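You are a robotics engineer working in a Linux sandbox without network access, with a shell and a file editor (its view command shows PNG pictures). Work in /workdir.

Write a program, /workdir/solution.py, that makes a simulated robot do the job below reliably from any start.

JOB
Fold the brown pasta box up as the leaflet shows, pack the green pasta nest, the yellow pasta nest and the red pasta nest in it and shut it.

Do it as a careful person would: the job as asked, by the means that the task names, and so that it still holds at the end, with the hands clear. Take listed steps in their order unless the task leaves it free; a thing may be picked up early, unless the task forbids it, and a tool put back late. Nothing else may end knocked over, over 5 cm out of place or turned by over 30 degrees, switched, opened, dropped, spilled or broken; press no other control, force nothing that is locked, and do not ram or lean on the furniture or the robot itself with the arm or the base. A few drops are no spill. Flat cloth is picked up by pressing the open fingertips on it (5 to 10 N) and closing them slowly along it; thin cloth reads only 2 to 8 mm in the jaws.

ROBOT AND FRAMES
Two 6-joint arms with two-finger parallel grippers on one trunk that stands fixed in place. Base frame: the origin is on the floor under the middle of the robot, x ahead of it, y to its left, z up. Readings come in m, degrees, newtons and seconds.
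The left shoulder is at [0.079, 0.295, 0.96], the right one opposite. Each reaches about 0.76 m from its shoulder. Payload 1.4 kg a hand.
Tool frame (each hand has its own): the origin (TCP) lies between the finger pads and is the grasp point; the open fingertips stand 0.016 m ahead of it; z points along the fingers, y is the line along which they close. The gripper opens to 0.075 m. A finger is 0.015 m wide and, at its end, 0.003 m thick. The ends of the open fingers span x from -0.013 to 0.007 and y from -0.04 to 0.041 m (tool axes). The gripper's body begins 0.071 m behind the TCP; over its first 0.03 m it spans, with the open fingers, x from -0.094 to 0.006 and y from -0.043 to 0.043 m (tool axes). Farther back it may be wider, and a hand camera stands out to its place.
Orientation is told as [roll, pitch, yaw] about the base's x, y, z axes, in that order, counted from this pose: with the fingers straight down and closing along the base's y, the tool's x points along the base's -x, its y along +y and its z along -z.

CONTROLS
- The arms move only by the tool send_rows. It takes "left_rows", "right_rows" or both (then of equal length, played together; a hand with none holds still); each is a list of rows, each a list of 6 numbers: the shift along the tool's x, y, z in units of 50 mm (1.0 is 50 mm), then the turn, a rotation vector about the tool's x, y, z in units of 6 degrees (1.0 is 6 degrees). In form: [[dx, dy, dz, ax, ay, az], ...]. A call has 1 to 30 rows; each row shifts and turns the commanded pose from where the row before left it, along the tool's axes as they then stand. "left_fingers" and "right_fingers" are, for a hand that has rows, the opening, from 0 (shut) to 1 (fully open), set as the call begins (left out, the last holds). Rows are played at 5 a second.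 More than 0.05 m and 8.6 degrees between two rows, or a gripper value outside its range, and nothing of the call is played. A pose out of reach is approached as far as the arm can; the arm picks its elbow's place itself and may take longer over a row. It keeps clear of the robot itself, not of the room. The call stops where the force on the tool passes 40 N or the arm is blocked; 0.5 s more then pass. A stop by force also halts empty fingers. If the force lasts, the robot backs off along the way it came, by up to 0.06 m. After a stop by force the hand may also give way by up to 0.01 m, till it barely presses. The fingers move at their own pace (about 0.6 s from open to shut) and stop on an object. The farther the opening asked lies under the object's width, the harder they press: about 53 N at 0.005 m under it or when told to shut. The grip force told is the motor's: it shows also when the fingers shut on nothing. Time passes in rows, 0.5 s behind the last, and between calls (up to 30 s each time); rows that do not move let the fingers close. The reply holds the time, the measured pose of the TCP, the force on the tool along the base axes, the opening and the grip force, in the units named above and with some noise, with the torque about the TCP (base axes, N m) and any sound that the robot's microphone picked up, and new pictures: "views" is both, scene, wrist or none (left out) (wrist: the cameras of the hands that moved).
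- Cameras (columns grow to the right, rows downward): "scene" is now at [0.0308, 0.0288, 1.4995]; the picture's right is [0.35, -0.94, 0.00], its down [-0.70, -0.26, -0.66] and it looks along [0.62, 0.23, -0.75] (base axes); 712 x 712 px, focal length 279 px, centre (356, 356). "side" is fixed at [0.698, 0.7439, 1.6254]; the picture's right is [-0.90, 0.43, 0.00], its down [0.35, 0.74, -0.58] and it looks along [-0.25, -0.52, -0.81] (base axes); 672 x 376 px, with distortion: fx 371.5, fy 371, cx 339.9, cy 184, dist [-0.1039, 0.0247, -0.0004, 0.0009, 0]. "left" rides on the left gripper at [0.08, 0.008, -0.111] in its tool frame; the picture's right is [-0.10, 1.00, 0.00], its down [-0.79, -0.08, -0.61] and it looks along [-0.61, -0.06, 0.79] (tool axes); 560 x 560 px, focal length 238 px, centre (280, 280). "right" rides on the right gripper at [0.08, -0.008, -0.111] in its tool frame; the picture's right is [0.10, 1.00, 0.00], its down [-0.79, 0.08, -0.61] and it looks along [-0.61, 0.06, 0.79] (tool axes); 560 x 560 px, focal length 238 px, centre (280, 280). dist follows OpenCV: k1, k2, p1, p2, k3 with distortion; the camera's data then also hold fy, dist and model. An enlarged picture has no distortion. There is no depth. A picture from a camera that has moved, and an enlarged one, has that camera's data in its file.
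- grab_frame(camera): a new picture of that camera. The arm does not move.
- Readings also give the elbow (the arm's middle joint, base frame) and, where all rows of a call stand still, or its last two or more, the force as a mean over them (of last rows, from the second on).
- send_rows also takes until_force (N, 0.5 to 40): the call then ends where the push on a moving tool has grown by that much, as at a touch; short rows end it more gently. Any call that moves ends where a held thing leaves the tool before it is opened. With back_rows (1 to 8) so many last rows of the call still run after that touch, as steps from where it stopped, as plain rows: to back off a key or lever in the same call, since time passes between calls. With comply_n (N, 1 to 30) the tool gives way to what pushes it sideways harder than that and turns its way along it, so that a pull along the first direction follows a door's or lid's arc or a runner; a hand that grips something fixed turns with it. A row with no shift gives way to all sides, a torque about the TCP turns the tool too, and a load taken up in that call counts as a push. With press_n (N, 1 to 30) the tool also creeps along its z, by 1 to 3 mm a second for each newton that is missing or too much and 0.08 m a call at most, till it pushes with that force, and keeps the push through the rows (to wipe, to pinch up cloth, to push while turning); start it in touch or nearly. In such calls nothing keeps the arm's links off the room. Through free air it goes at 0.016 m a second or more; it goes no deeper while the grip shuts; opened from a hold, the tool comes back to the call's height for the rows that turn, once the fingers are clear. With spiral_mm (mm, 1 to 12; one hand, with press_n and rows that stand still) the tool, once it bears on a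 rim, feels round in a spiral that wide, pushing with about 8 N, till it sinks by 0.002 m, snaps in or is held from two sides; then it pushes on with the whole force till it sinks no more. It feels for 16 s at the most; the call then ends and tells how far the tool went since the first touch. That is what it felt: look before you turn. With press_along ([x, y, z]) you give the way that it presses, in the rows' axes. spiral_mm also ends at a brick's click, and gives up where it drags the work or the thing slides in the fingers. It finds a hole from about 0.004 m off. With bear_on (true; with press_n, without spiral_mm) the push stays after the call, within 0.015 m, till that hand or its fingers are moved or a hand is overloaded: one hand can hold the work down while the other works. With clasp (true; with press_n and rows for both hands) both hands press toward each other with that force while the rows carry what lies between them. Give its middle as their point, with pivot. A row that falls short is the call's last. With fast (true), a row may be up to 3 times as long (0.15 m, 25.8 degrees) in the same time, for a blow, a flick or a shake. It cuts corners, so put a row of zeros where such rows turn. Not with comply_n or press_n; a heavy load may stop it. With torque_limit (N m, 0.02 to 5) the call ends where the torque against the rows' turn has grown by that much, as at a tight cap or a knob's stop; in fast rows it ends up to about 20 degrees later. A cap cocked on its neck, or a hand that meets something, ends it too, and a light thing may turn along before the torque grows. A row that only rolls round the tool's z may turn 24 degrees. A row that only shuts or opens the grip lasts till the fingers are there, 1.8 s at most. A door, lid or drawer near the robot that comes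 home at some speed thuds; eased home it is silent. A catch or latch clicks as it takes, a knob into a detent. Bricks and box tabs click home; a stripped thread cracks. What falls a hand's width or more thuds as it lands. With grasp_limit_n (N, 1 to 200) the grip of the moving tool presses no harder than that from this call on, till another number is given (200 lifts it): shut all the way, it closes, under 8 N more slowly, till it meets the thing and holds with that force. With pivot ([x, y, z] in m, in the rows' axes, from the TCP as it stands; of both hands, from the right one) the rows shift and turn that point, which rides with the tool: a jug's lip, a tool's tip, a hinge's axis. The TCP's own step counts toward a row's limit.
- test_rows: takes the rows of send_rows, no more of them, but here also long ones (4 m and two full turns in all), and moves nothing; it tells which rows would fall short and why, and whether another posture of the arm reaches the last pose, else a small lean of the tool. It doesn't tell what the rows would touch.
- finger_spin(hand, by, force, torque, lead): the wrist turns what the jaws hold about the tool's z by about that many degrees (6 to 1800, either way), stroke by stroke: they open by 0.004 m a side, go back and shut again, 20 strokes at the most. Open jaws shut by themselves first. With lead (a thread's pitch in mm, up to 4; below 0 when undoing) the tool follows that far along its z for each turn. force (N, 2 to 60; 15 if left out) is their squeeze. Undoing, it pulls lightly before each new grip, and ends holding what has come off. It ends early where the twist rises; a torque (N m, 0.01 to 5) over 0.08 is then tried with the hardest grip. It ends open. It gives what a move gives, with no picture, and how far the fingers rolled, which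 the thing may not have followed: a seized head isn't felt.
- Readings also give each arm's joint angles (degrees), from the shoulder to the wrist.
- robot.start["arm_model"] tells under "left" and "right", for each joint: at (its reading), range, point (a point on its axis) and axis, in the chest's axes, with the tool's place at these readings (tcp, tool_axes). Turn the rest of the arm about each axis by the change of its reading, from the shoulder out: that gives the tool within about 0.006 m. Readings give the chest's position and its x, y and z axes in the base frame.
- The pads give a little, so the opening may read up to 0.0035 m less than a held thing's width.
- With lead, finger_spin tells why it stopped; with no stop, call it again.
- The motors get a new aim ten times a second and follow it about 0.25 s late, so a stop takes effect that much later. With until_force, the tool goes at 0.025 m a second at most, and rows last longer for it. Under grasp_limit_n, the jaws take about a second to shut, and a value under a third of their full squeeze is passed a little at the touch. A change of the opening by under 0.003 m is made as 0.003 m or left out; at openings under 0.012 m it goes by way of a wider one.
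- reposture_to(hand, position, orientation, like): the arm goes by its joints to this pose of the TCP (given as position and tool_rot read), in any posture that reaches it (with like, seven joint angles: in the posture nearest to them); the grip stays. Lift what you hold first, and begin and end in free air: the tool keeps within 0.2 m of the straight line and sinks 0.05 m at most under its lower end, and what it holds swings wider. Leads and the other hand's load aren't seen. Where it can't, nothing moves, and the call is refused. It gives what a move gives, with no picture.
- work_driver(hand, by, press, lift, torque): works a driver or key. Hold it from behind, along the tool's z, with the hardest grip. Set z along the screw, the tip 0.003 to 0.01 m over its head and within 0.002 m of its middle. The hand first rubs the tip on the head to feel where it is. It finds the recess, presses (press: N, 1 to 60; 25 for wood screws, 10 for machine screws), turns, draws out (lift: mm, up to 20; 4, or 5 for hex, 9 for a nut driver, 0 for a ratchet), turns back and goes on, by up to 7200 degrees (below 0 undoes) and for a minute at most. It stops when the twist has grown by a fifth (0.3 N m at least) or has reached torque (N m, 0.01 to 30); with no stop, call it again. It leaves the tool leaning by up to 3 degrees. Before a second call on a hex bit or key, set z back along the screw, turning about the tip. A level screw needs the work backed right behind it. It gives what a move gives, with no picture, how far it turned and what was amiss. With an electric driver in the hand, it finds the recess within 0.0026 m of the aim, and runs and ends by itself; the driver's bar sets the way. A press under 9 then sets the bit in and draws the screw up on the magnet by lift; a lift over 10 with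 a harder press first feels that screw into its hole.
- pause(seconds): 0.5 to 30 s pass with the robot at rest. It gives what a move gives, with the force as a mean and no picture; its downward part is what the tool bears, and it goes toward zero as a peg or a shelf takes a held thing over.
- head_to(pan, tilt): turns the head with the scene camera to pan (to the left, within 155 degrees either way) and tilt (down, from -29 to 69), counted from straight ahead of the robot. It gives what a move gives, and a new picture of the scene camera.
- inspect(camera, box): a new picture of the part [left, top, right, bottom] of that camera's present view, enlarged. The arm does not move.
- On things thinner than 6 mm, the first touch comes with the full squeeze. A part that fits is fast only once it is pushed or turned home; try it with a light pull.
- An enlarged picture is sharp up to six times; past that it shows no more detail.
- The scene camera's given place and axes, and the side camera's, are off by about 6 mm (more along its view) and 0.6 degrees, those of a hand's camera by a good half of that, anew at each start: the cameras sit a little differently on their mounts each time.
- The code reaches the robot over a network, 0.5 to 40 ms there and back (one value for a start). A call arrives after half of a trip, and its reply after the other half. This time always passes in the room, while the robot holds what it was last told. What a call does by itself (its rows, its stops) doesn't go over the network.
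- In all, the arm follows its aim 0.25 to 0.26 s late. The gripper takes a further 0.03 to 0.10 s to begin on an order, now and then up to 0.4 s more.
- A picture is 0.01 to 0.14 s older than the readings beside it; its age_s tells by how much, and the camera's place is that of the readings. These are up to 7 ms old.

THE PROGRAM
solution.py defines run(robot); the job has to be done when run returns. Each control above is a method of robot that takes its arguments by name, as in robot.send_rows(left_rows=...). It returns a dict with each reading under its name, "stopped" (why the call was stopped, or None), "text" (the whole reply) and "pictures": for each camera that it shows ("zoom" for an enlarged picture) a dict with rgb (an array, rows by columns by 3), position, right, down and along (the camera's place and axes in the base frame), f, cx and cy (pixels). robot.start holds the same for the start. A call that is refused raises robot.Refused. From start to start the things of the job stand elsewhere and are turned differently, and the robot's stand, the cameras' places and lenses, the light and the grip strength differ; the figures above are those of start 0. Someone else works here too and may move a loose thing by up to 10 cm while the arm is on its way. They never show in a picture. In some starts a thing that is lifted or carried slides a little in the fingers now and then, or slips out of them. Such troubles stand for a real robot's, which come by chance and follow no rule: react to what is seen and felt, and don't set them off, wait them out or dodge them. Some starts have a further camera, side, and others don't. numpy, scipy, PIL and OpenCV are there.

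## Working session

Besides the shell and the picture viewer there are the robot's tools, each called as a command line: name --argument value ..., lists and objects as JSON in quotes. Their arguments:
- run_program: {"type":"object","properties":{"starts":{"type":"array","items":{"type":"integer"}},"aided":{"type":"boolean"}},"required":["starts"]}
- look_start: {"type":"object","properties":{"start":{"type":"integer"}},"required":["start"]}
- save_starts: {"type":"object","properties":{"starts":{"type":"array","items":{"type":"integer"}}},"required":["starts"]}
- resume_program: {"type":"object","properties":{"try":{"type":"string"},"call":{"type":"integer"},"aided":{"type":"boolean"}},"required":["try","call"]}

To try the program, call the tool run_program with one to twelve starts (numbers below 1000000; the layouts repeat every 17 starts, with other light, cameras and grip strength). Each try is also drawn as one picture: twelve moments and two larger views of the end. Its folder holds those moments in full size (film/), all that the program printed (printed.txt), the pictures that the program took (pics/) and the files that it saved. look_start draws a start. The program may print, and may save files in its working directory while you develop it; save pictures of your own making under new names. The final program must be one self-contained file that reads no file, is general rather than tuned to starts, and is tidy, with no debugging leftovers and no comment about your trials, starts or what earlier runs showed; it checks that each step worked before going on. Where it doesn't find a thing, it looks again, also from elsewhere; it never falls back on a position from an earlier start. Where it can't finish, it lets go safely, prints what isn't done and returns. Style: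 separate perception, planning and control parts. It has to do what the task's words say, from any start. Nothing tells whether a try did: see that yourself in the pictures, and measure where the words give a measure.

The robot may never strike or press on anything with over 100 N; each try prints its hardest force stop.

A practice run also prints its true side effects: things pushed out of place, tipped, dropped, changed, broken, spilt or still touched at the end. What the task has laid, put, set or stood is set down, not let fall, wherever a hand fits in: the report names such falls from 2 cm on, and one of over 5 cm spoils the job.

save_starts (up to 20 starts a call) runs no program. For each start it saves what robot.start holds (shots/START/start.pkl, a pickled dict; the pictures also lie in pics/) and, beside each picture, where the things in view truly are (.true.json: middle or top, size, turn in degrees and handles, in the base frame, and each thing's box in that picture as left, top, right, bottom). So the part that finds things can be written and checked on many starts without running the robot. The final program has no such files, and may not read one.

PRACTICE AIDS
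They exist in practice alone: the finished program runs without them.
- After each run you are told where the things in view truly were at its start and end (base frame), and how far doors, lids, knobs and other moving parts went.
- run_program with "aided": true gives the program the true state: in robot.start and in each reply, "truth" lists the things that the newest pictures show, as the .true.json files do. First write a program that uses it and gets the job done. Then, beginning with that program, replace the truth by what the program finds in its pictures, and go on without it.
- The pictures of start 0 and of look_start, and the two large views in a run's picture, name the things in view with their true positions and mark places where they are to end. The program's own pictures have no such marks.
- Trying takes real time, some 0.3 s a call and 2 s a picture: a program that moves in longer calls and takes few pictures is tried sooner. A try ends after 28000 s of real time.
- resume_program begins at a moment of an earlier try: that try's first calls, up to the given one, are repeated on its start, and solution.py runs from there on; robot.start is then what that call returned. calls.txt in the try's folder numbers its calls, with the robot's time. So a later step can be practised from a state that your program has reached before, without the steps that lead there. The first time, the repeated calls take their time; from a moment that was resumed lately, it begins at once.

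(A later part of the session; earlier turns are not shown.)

View /tmp/g.png

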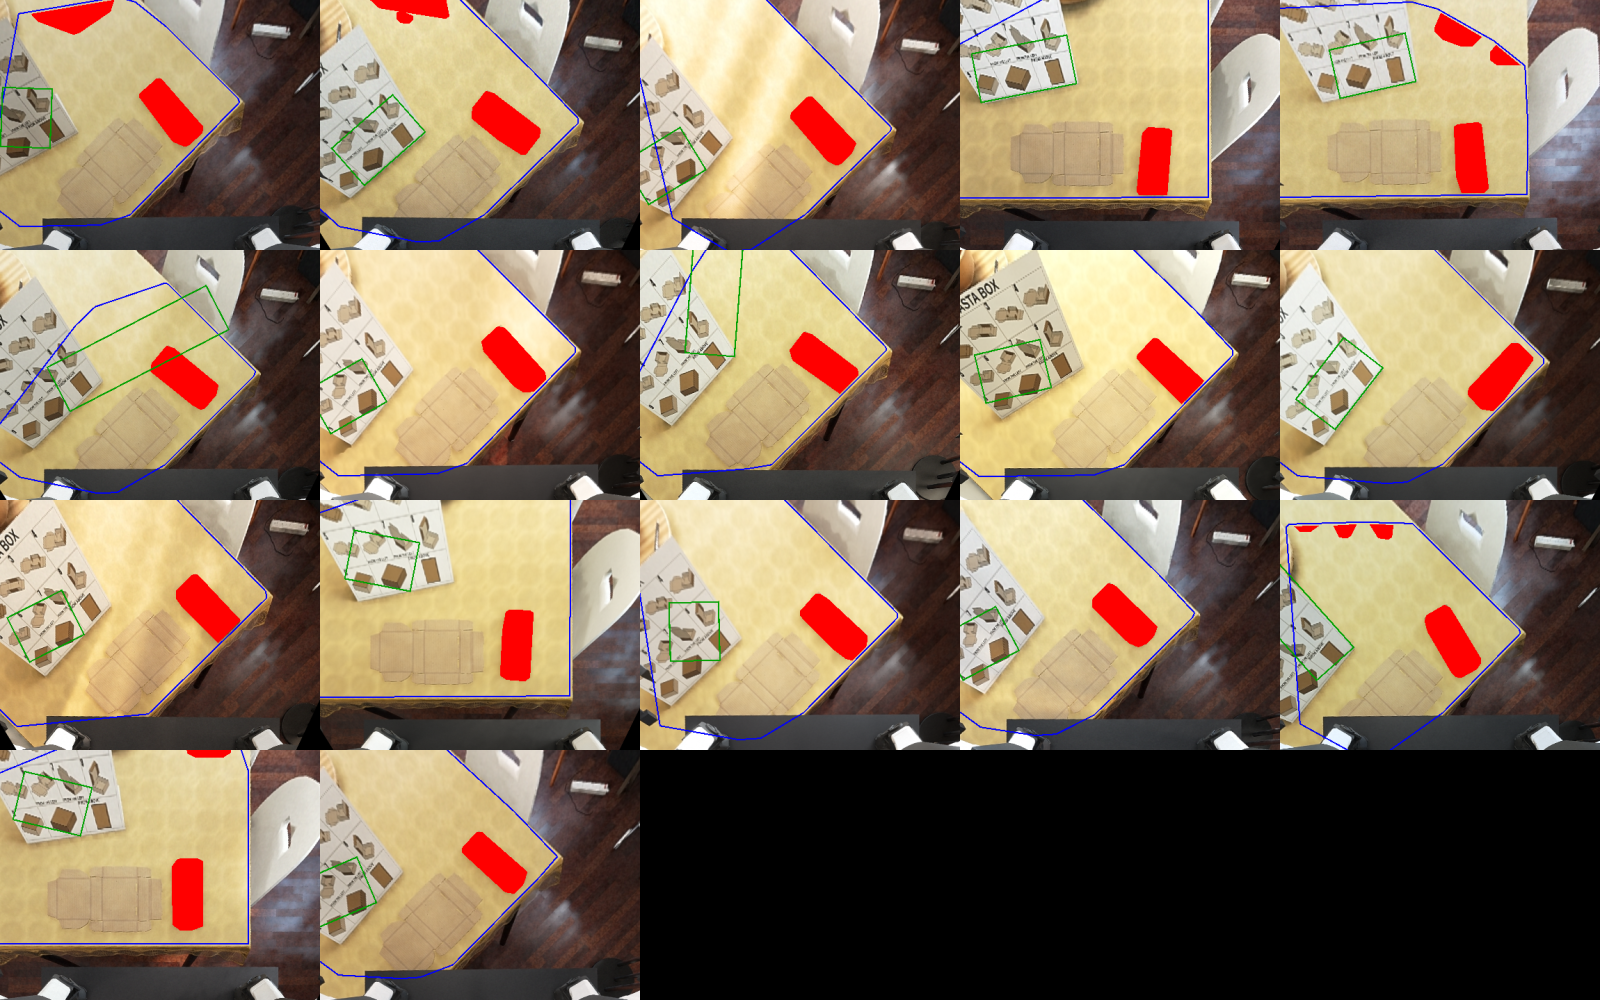

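```bash
cd /workdir; ls -la . src dev | head -100; wc -l src/*
```

```text
.:
total 140
drwxr-xr-x  8 agent agent  4096 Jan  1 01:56 .
drwxr-xr-x 22 root  root   4096 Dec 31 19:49 ..
drwxr-xr-x  2 agent agent  4096 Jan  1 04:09 dev
-rwxr-xr-x  1 agent agent    54 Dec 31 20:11 last.sh
-rwxr-xr-x  1 agent agent   163 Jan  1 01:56 lid.sh
-rw-r--r--  1 agent agent     0 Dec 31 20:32 log.txt
-rwxr-xr-x  1 agent agent    72 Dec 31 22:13 mk.sh
drwxr-xr-x  2 agent agent  4096 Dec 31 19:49 pics
drwxr-xr-x 70 agent agent  4096 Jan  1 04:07 runs
drwxr-xr-x 19 agent agent  4096 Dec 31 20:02 shots
-rwxr-xr-x  1 agent agent   139 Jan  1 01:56 show.sh
-rw-r--r--  1 agent agent 79364 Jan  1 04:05 solution.py
drwxr-xr-x  2 agent agent  4096 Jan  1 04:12 src
drwxr-xr-x  3 agent agent  4096 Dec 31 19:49 start0

dev:
total 208
drwxr-xr-x 2 agent agent  4096 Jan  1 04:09 .
drwxr-xr-x 8 agent agent  4096 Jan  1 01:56 ..
-rw-r--r-- 1 agent agent  5201 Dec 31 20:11 base.py
-rw-r--r-- 1 agent agent  1269 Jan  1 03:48 collect.py
-rw-r--r-- 1 agent agent   381 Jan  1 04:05 collect2.py
-rw-r--r-- 1 agent agent  1411 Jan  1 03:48 dry.py
-rw-r--r-- 1 agent agent  1438 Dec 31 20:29 e1.py
-rw-r--r-- 1 agent agent  1705 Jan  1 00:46 e10.py
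-rw-r--r-- 1 agent agent  1057 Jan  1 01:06 e11.py
-rw-r--r-- 1 agent agent   797 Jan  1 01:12 e12.py
-rw-r--r-- 1 agent agent   533 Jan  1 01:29 e13.py
-rw-r--r-- 1 agent agent   202 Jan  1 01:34 e14.py
-rw-r--r-- 1 agent agent   248 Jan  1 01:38 e15.py
-rw-r--r-- 1 agent agent  2195 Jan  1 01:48 e16.py
-rw-r--r-- 1 agent agent  1254 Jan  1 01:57 e17.py
-rw-r--r-- 1 agent agent   299 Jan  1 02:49 e18.py
-rw-r--r-- 1 agent agent  1329 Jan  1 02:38 e19.py
-rw-r--r-- 1 agent agent  1352 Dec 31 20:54 e2.py
-rw-r--r-- 1 agent agent   887 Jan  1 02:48 e20.py
-rw-r--r-- 1 agent agent   577 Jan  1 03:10 e21.py
-rw-r--r-- 1 agent agent   654 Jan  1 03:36 e22.py
-rw-r--r-- 1 agent agent   278 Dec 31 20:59 e3.py
-rw-r--r-- 1 agent agent   980 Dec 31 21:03 e4.py
-rw-r--r-- 1 agent agent  2690 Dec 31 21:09 e5.py
-rw-r--r-- 1 agent agent  1602 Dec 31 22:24 e6.py
-rw-r--r-- 1 agent agent  1165 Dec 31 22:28 e7.py
-rw-r--r-- 1 agent agent   186 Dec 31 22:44 e8.py
-rw-r--r-- 1 agent agent   390 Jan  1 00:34 e9.py
-rw-r--r-- 1 agent agent   562 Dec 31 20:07 grid.py
-rw-r--r-- 1 agent agent  3269 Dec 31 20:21 kin.py
-rw-r--r-- 1 agent agent  2970 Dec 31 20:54 lab.py
-rw-r--r-- 1 agent agent  1065 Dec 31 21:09 lab2.py
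-rw-r--r-- 1 agent agent 23850 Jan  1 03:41 lab3.py
-rw-r--r-- 1 agent agent 39762 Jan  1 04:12 layouts.pkl
-rw-r--r-- 1 agent agent  3641 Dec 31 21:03 ops.py
-rw-r--r-- 1 agent agent  4360 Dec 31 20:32 vis0.py

src:
total 88
drwxr-xr-x 2 agent agent  4096 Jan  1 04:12 .
drwxr-xr-x 8 agent agent  4096 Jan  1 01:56 ..
-rw-r--r-- 1 agent agent  3365 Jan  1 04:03 a_math.py
-rw-r--r-- 1 agent agent  7748 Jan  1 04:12 b_shapes.py
-rw-r--r-- 1 agent agent  7105 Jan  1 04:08 c_arm.py
-rw-r--r-- 1 agent agent 10966 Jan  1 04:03 d_vision.py
-rw-r--r-- 1 agent agent  5476 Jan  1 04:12 d_w_table.py
-rw-r--r-- 1 agent agent  3805 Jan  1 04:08 d_x_calib.py
-rw-r--r-- 1 agent agent 20398 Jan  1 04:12 e_plan.py
-rw-r--r-- 1 agent agent 11727 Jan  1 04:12 f_steps.py
-rw-r--r-- 1 agent agent  3379 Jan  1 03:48 g_rig.py
  118 src/a_math.py
  173 src/b_shapes.py
  142 src/c_arm.py
  206 src/d_vision.py
  103 src/d_w_table.py
   68 src/d_x_calib.py
  363 src/e_plan.py
  190 src/f_steps.py
   71 src/g_rig.py
 1434 total
```

```bash
cd /workdir; cat src/a_math.py src/b_shapes.py src/c_arm.py
```

```text
"""Folds a pasta box from its flat blank, packs three pasta nests in it and shuts it.

Lengths are in mm, angles in degrees (joint angles in radians) and forces in N.
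"""
import functools
import itertools

import cv2
import numpy as np
from scipy.optimize import least_squares
from scipy.spatial.distance import cdist
from scipy.spatial.transform import Rotation

HANDS = ('left', 'right')
X, Y, Z = np.eye(3)


class Trouble(Exception):
    """A step of the job can't be done."""


# ======================================================================================
# Geometry
# ======================================================================================

def sind(angle):
    return np.sin(np.radians(angle))


def cosd(angle):
    return np.cos(np.radians(angle))


def unit(v):
    v = np.asarray(v, float)
    return v / (np.linalg.norm(v, axis=-1, keepdims=True) + 1e-12)


def dot(a, b):
    return (a * b).sum(-1)


def turn(axis, degrees):
    """Rotation matrices about one axis."""
    x, y, z = unit(axis)
    k = np.array([[0, -z, y], [z, 0, -x], [-y, x, 0]])
    a = np.radians(degrees)[..., None, None]
    return np.eye(3) + np.sin(a) * k + (1 - np.cos(a)) * (k @ k)


def rotate(rotation, v):
    return (rotation @ np.asarray(v, float)[..., None])[..., 0]


def pose(position=(0, 0, 0), rotation=np.eye(3)):
    position = np.asarray(position, float)
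    out = np.zeros(np.broadcast_shapes(position.shape[:-1], rotation.shape[:-2]) + (4, 4))
    out[..., :3, :3], out[..., :3, 3], out[..., 3, 3] = rotation, position, 1
    return out


def inverse(frame):
    back = np.swapaxes(frame[..., :3, :3], -1, -2)
    return pose(-rotate(back, frame[..., :3, 3]), back)


def place(frame, points):
    """Points (n, 3), or one point, carried by each of the frames."""
    points = np.asarray(points, float)
    if points.ndim == 1:
        return rotate(frame[..., :3, :3], points) + frame[..., :3, 3]
    return points @ np.swapaxes(frame[..., :3, :3], -1, -2) + frame[..., None, :3, 3]


def swing(point, axis, degrees):
    """The motion of turning about a line."""
    rotation = turn(axis, degrees)
    return pose(point - rotate(rotation, point), rotation)


def twist(v):
    """The pose for a shift and a rotation vector (radians)."""
    return pose(v[:3], Rotation.from_rotvec(v[3:6]).as_matrix())


def untwist(frame):
    return np.concatenate([frame[..., :3, 3], Rotation.from_matrix(frame[..., :3, :3]).as_rotvec()], -1)


def between(a, b, share):
    step = untwist(inverse(a) @ b)
    return a @ twist(step * share)


def resample(wanted, given, rows):
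    return np.stack([np.interp(wanted, given, column) for column in np.transpose(rows)], -1)


def nearest_rotation(matrix):
    u, _, v = np.linalg.svd(matrix)
    return u @ v


def angle_about(axis, a, b):
    """Signed angle (radians) from a to b, seen along the axis."""
    return np.arctan2(dot(np.cross(a, b), axis), dot(a, b) - dot(a, axis) * dot(b, axis))


def pointing(z, x):
    """The rotation whose z axis is z and whose x axis is as near to x as it can be."""
    z = unit(z)
    x = unit(x - z * dot(z, np.asarray(x, float))[..., None])
    return np.stack([x, np.cross(z, x), z], -1)


def held_at(point, rotation, spot):
    """The tool pose that has its spot (tool frame) at the point."""
    return pose(point - rotate(rotation, spot), rotation)


# ======================================================================================
# Model of the box
# ======================================================================================
# The box's frame has its origin under the middle of the base, +y toward the lid and +z up.

CARD = 2.6
WALL = 48.0
NEST_RADIUS, NEST_HEIGHT, BOARD = 27.0, 24.0, 9.0


class Block:
    """A convex outline (anticlockwise), drawn out from one height to another, at a pose."""

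    def __init__(self, frame, outline, low, high):
        self.frame, self.outline, self.low, self.high = frame, np.array(outline, float), low, high
        along = unit(np.roll(self.outline, -1, 0) - self.outline)
        self.normals = along[:, ::-1] * [1, -1]

    def distance(self, points):
        local = (points - self.frame[:3, 3]) @ self.frame[:3, :3]
        across = (local[..., :2] @ self.normals.T - dot(self.outline, self.normals)).max(-1)
        upward = np.maximum(self.low - local[..., 2], local[..., 2] - self.high)
        return np.hypot(np.maximum(across, 0), np.maximum(upward, 0)) + np.minimum(np.maximum(across, upward), 0)

    def hides(self, eye, points):
        """Which of the points the block hides from the eye."""
        eye = place(inverse(self.frame), eye)
        rays = place(inverse(self.frame), points) - eye
        normals = np.vstack([np.c_[self.normals, np.zeros(len(self.normals))], Z, -Z])
        room = np.r_[dot(self.outline, self.normals), self.high, -self.low] - normals @ eye
        rate = rays @ normals.T
        share = room / np.where(np.abs(rate) < 1e-9, 1e-9, rate)
        enter = np.where(rate < 0, share, 0).max(1)
        return np.maximum(enter, 0) < np.minimum(np.where(rate >= 0, share, 1).min(1), 1)


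def rectangle(left, right, near, far):
    return [(left, near), (right, near), (right, far), (left, far)]


class Panel:
    """A panel of the flat blank: what it hangs on, its crease, the way it sticks out and its outline."""

    def __init__(self, parent, crease, outward, outline):
        self.parent, self.outline = parent, np.array(outline, float)
        self.crease, self.outward = np.array([*crease, CARD / 2]), np.array([*outward, 0.0])
        self.axis = np.cross(self.outward, Z)
        self.length = ((self.outline - crease) @ outward).max()
        self.rim = np.vstack([np.linspace((*a, 0), (*b, 0), int(np.linalg.norm(b - a) / 40) + 1, endpoint=False)
                              for a, b in zip(self.outline, np.roll(self.outline, -1, 0))])

    def mirrored(self):
        flip = np.array([-1, 1])
        return Panel(self.parent.replace('right', 'left'), self.crease[:2] * flip, self.outward[:2] * flip,
                     self.outline[::-1] * flip)


def _panels():
    right = {
        'right side': Panel('base', (91.5, 0), (1, 0), rectangle(91.5, 139.5, -73.6, 73.6)),
        'right front ear': Panel('right side', (116, -73.2), (0, -1), [
            (94.5, -73.2), (94.5, -133.5), (127.5, -133.5), (137.5, -113.5), (137.5, -73.2)]),
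        'right back ear': Panel('right side', (116, 73.2), (0, 1), [
            (94.5, 73.2), (137.5, 73.2), (137.5, 109.6), (127.5, 129.6), (94.5, 129.6)]),
        'right wing': Panel('lid', (87, 211), (1, 0), [
            (87, 131.5), (97, 136), (103, 140), (115, 156), (126.3, 176), (126.3, 247.5), (87, 262)])}
    return {
        'base': Panel(None, (0, 0), (0, 1), rectangle(-91.5, 91.5, -76.5, 76.5)),
        'front wall': Panel('base', (0, -76.5), (0, -1), rectangle(-92.3, 92.3, -124.5, -76.5)),
        'wall top': Panel('front wall', (0, -124.5), (0, -1), rectangle(-88.3, 88.3, -131.1, -124.5)),
        'inner wall': Panel('wall top', (0, -131.1), (0, -1), [(-85.6, -178), (85.6, -178), (88.3, -131.1), (-88.3, -131.1)]),
        'back wall': Panel('base', (0, 76.5), (0, 1), rectangle(-91.5, 91.5, 76.5, 124.7)),
        'lid': Panel('back wall', (0, 124.7), (0, 1), rectangle(-87, 87, 124.7, 267.7)),
        'flap': Panel('lid', (0, 267.7), (0, 1), [(-81.4, 267.7), (81.4, 267.7), (69.7, 308.5), (-69.7, 308.5)]),
        **right, **{name.replace('right', 'left'): panel.mirrored() for name, panel in right.items()}}


PANELS = _panels()


class Box:
    """Where the box is and how far each of its creases is folded."""

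    def __init__(self, frame, angles=None):
        self.frame = frame
        self.angles = {name: 0.0 for name in PANELS} | (angles or {})

    def folded(self, angles):
        return Box(self.frame, self.angles | angles)

    def at(self, frame):
        return Box(frame, self.angles)

    def panel(self, name):
        """What carries a panel's points from the flat blank to their place in the room."""
        panel = PANELS[name]
        if panel.parent is None:
            return self.frame
        return self.panel(panel.parent) @ swing(panel.crease, panel.axis, self.angles[name])

    def blocks(self):
        return {name: Block(self.panel(name), panel.outline, 0, CARD) for name, panel in PANELS.items()}

    def rim(self, names=PANELS):
        """Points along the edges of the panels."""
        return np.vstack([place(self.panel(name), PANELS[name].rim) for name in names])


def nest_block(foot):
    angles = np.arange(0, 360, 45)
    return Block(pose(foot), (NEST_RADIUS + 2) * np.c_[cosd(angles), sind(angles)], 0, NEST_HEIGHT)


# ======================================================================================
# Shape of the robot
# ======================================================================================

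PLATFORM = Block(np.eye(4), rectangle(-72, 160, -415, 415), 820, 900)
TIP = 16.0
FULL_GAP = 75.0


def _balls(first, last, count, radius):
    return np.c_[np.linspace(first, last, count), np.full(count, radius)]


def _finger():
    """Balls (x, y, z, radius) that fill a finger whose pad lies at y = 0."""
    rows = []
    for z in (14.7, 11, 7, 2, -4, -10, -17, -24, -32, -40, -48):
        radius = np.interp(z, [-45, -8, 16], [11, 2.8, 1.25])
        back = np.interp(z, [-42, -34, -22, 7, 16], [-94, -65, -45, -13, -4])
        count = int((6 - back - 2 * radius) / max(5, 1.6 * radius)) + 2
        rows.append(_balls((back + radius, radius, z), (6 - radius, radius, z), count, radius))
    return np.vstack(rows)


FINGER = _finger()
PALM = np.vstack([_balls((x, -29, -70), (x, 29, -70), 4, 15) for x in np.linspace(-80, -8, 5)]
                 + [_balls((-44, 0, -105), (-44, 0, -150), 3, 34), _balls((0, 0, -115), (60, 0, -115), 5, 9),
                    [(82, 0, -113, 16)]])


def hand_balls(gap):
    """Balls that fill the gripper, in the tool's frame."""
    finger = FINGER + [0, gap / 2, 0, 0]
    return np.vstack([finger, finger * [1, -1, 1, 1], PALM])


def rough_hand(gap):
    """A few balls round the gripper, in the tool's frame."""
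    half = np.array([(0, 2, 8, 9), (-9, 3, -8, 15), (-17, 6, -32, 23), (-58, 9, -48, 24)]) + [0, gap / 2, 0, 0]
    half = np.vstack([half, (-70, 20, -70, 30), (-18, 20, -70, 30)])
    return np.vstack([half, half * [1, -1, 1, 1], (-44, 0, -108, 35), (-44, 0, -145, 35), (15, 0, -115, 14), (45, 0, -115, 14),
                      (82, 0, -113, 22)])


def carry(frames, balls):
    centres = place(frames, balls[:, :3])
    return np.concatenate([centres, np.broadcast_to(balls[:, 3:], centres.shape[:-1] + (1,))], -1)


def clearance(balls, blocks):
    """The least distance from the balls (..., n, 4) to any of the blocks."""
    return np.min([(block.distance(balls[..., :3]) - balls[..., 3]).min(-1) for block in blocks], 0)


def apart(a, b):
    """The least distance from the balls a (..., n, 4) to the balls b (k, 4)."""
    distances = cdist(a[..., :3].reshape(-1, 3), b[:, :3]) - b[:, 3]
    return (distances.min(1).reshape(a.shape[:-1]) - a[..., 3]).min(-1)


# ======================================================================================
# Model of an arm
# ======================================================================================

class Chain:
    """The six joints of an arm, as the robot describes them."""

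    USED = [0, 1, 3, 4, 5, 6]

    def __init__(self, start, hand):
        model = start['arm_model'][hand]
        chest = np.array(start['chest position']) * 1000
        self.home = np.radians(model['at'])[self.USED]
        self.low, self.high = np.radians(model['range'])[self.USED].T
        self.points = np.array(model['point'])[self.USED] * 1000 + chest
        self.axes = unit(np.array(model['axis'])[self.USED])
        self.tool = pose(np.array(model['tcp']) * 1000 + chest, nearest_rotation(np.array(model['tool_axes']).T))
        self.wrist = self.points[5] + self.axes[5] * dot(self.points[4] - self.points[5], self.axes[5])

    def links(self, q):
        """How each link has moved from its home pose: (..., 6, 4, 4)."""
        moved, out = np.eye(4), []
        for i in range(6):
            moved = moved @ swing(self.points[i], self.axes[i], np.degrees(q[..., i] - self.home[i]))
            out.append(moved)
        return np.stack(out, -3)

    def forward(self, q):
        return self.links(q)[..., 5, :, :] @ self.tool

    def joints(self, q):
        """A point on each joint's axis, and that axis."""
        links = self.links(q)
        return rotate(links[..., :3, :3], self.points) + links[..., :3, 3], rotate(links[..., :3, :3], self.axes)

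    def balls(self, q):
        """Balls that fill the upper arm, the forearm and the wrist."""
        p, links = self.points, self.links(q)
        outward = unit(p[4] - self.wrist)
        parts = {1: _balls(p[1] + 90 * unit(p[2] - p[1]), p[2], 4, 55), 2: _balls(p[2] + 45 * Z, p[3], 7, 44),
                 3: np.vstack([_balls(p[3], p[3] + 30 * outward, 2, 42), _balls(self.wrist, self.wrist + 62 * outward, 3, 38)])}
        return np.concatenate([carry(links[..., link, :, :], balls) for link, balls in parts.items()], -2)

    def torques(self, q, point, force):
        """The joint torques (N m) that make the tool push with a force at a point."""
        points, axes = self.joints(q)
        return dot(axes, np.cross(point[..., None, :] - points, np.asarray(force)[..., None, :])) / 1000

    def solve(self, tool):
        """Joint angles for tool poses. Beyond reach the elbow comes out past straight."""
        p, a = self.points, self.axes
        moved = tool @ inverse(self.tool)
        normal = a[1]
        wrist = place(moved, self.wrist) - p[0]
        outward = np.cross(normal, Z)
        d0 = angle_about(a[0], outward * np.sign(outward @ (self.wrist - p[0])), wrist)
        back = turn(a[0], -np.degrees(d0))
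        wrist, rest = rotate(back, wrist) + p[0], back @ moved[..., :3, :3]
        aim = rotate(rest, a[5])
        d4 = (np.arcsin(np.clip(aim @ normal, -1, 1)) - np.arcsin(a[5] @ normal)) * np.sign(np.cross(a[4], a[5]) @ normal)
        tilt = turn(a[4], np.degrees(d4))
        pitch = angle_about(normal, rotate(tilt, a[5]), aim)
        lean = turn(normal, np.degrees(pitch))
        d5 = angle_about(a[5], a[4], rotate(np.swapaxes(lean @ tilt, -1, -2) @ rest, a[4]))
        span = wrist - rotate(lean, self.wrist - p[3]) - p[1]
        upper, fore = p[2] - p[1], p[3] - p[2]
        cosine = (dot(span, span) - upper @ upper - fore @ fore) / (2 * np.sqrt((upper @ upper) * (fore @ fore)))
        bend = np.arccos(np.clip(cosine, -1, 1)) - np.clip(3 * (cosine - 1), 0, 1)
        bent = angle_about(normal, upper, fore)
        d2 = np.sign(bent) * bend - bent
        d1 = angle_about(normal, upper + rotate(turn(normal, np.degrees(d2)), fore), span)
        q = self.home + np.stack([d0, d1, d2, pitch - d1 - d2, d4, d5], -1)
        middle = (self.low + self.high) / 2
        return (q - middle + np.pi) % (2 * np.pi) - np.pi + middle

    def margin(self, q):
        """Degrees left to the nearest joint's end, or to a stretched elbow."""
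        low = np.maximum(self.low, np.radians([-180, -180, 20, -180, -180, -180]))
        return np.degrees(np.minimum(q - low, self.high - q).min(-1))


class Arm:
    """An arm with what is known of how its true pose differs from its readings."""

    STIFFNESS = np.array([310, 300, 300, 20, 18, 12.0])
    REST = np.radians([-50, -30, 108, 74, 90, 0])
    FRICTION = np.array([1.0, 1.5, 1.5, 0.12, 0.1, 0.1])
    GIVE = np.array([1.5, 1.1, 1.0, 7.5, 5.4, 10.0]) / 1000

    def __init__(self, start, hand):
        self.hand = hand
        self.chain = Chain(start, hand)
        self.offsets, self.shift, self.mount = np.zeros(6), np.zeros(3), np.zeros(6)
        self.camera = inverse(self.read_pose(start)) @ camera_pose(start['pictures'][hand])
        self.camera[:3, 3] = 80, 7.5 if hand == 'left' else -7.5, -111

    def read_pose(self, reply):
        rotation = Rotation.from_euler('xyz', reply[self.hand + '_tool_rot'], degrees=True).as_matrix()
        return pose(np.array(reply[self.hand + '_position']) * 1000, rotation * [-1, 1, -1])

    def read_joints(self, reply):
        return self.chain.solve(self.read_pose(reply))

    def sag(self, q):
        """How far the hand's weight bends the joints beyond what the motors read."""
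        return self.GIVE * self.chain.torques(q, place(self.chain.forward(q), (-40, 0, -110)), (0, 0, -9.0))

    def true_joints(self, q, aim=None):
        """The joints' true angles at readings q, with the motors aiming at aim."""
        torque = 0 if aim is None else self.STIFFNESS * (aim - q)
        return q + self.offsets + self.sag(q) - self.GIVE * torque

    def tool(self, q):
        return pose(self.shift) @ self.chain.forward(q)

    def solve(self, tool):
        return self.chain.solve(pose(-self.shift) @ tool)

    def eye(self, readings, aim):
        """The true pose of the hand's camera."""
        return self.tool(self.true_joints(readings, aim)) @ self.camera @ twist(self.mount)

    def outline(self, q, gap):
        """Balls round the arm and its hand."""
        return np.concatenate([self.chain.balls(q) + [*self.shift, 0], carry(self.tool(q), rough_hand(gap))], -2)

    def aim(self, q, force=(0, 0, 0), spot=(0, 0, 0)):
        """What to tell the motors, so that the joints truly stand at q while the tool's spot pushes with the force."""
        tool = self.chain.forward(q)
        torque = self.chain.torques(q, tool[..., :3, 3] + rotate(tool[..., :3, :3], spot), force)
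        return q - self.offsets - self.sag(q) + torque * (1 / self.STIFFNESS + self.GIVE)

    def push(self, q, aim, spot):
        """The force with which the tool's spot pushes, as the motors' lag shows it."""
        levers = self.chain.torques(q, place(self.chain.forward(q), spot), np.eye(3)).T
        return np.linalg.lstsq(levers / self.FRICTION[:, None], self.STIFFNESS * (aim - q) / self.FRICTION, rcond=None)[0]


def camera_pose(picture):
    return pose(np.array(picture['position']) * 1000, nearest_rotation(np.c_[picture['right'], picture['down'], picture['along']]))
```

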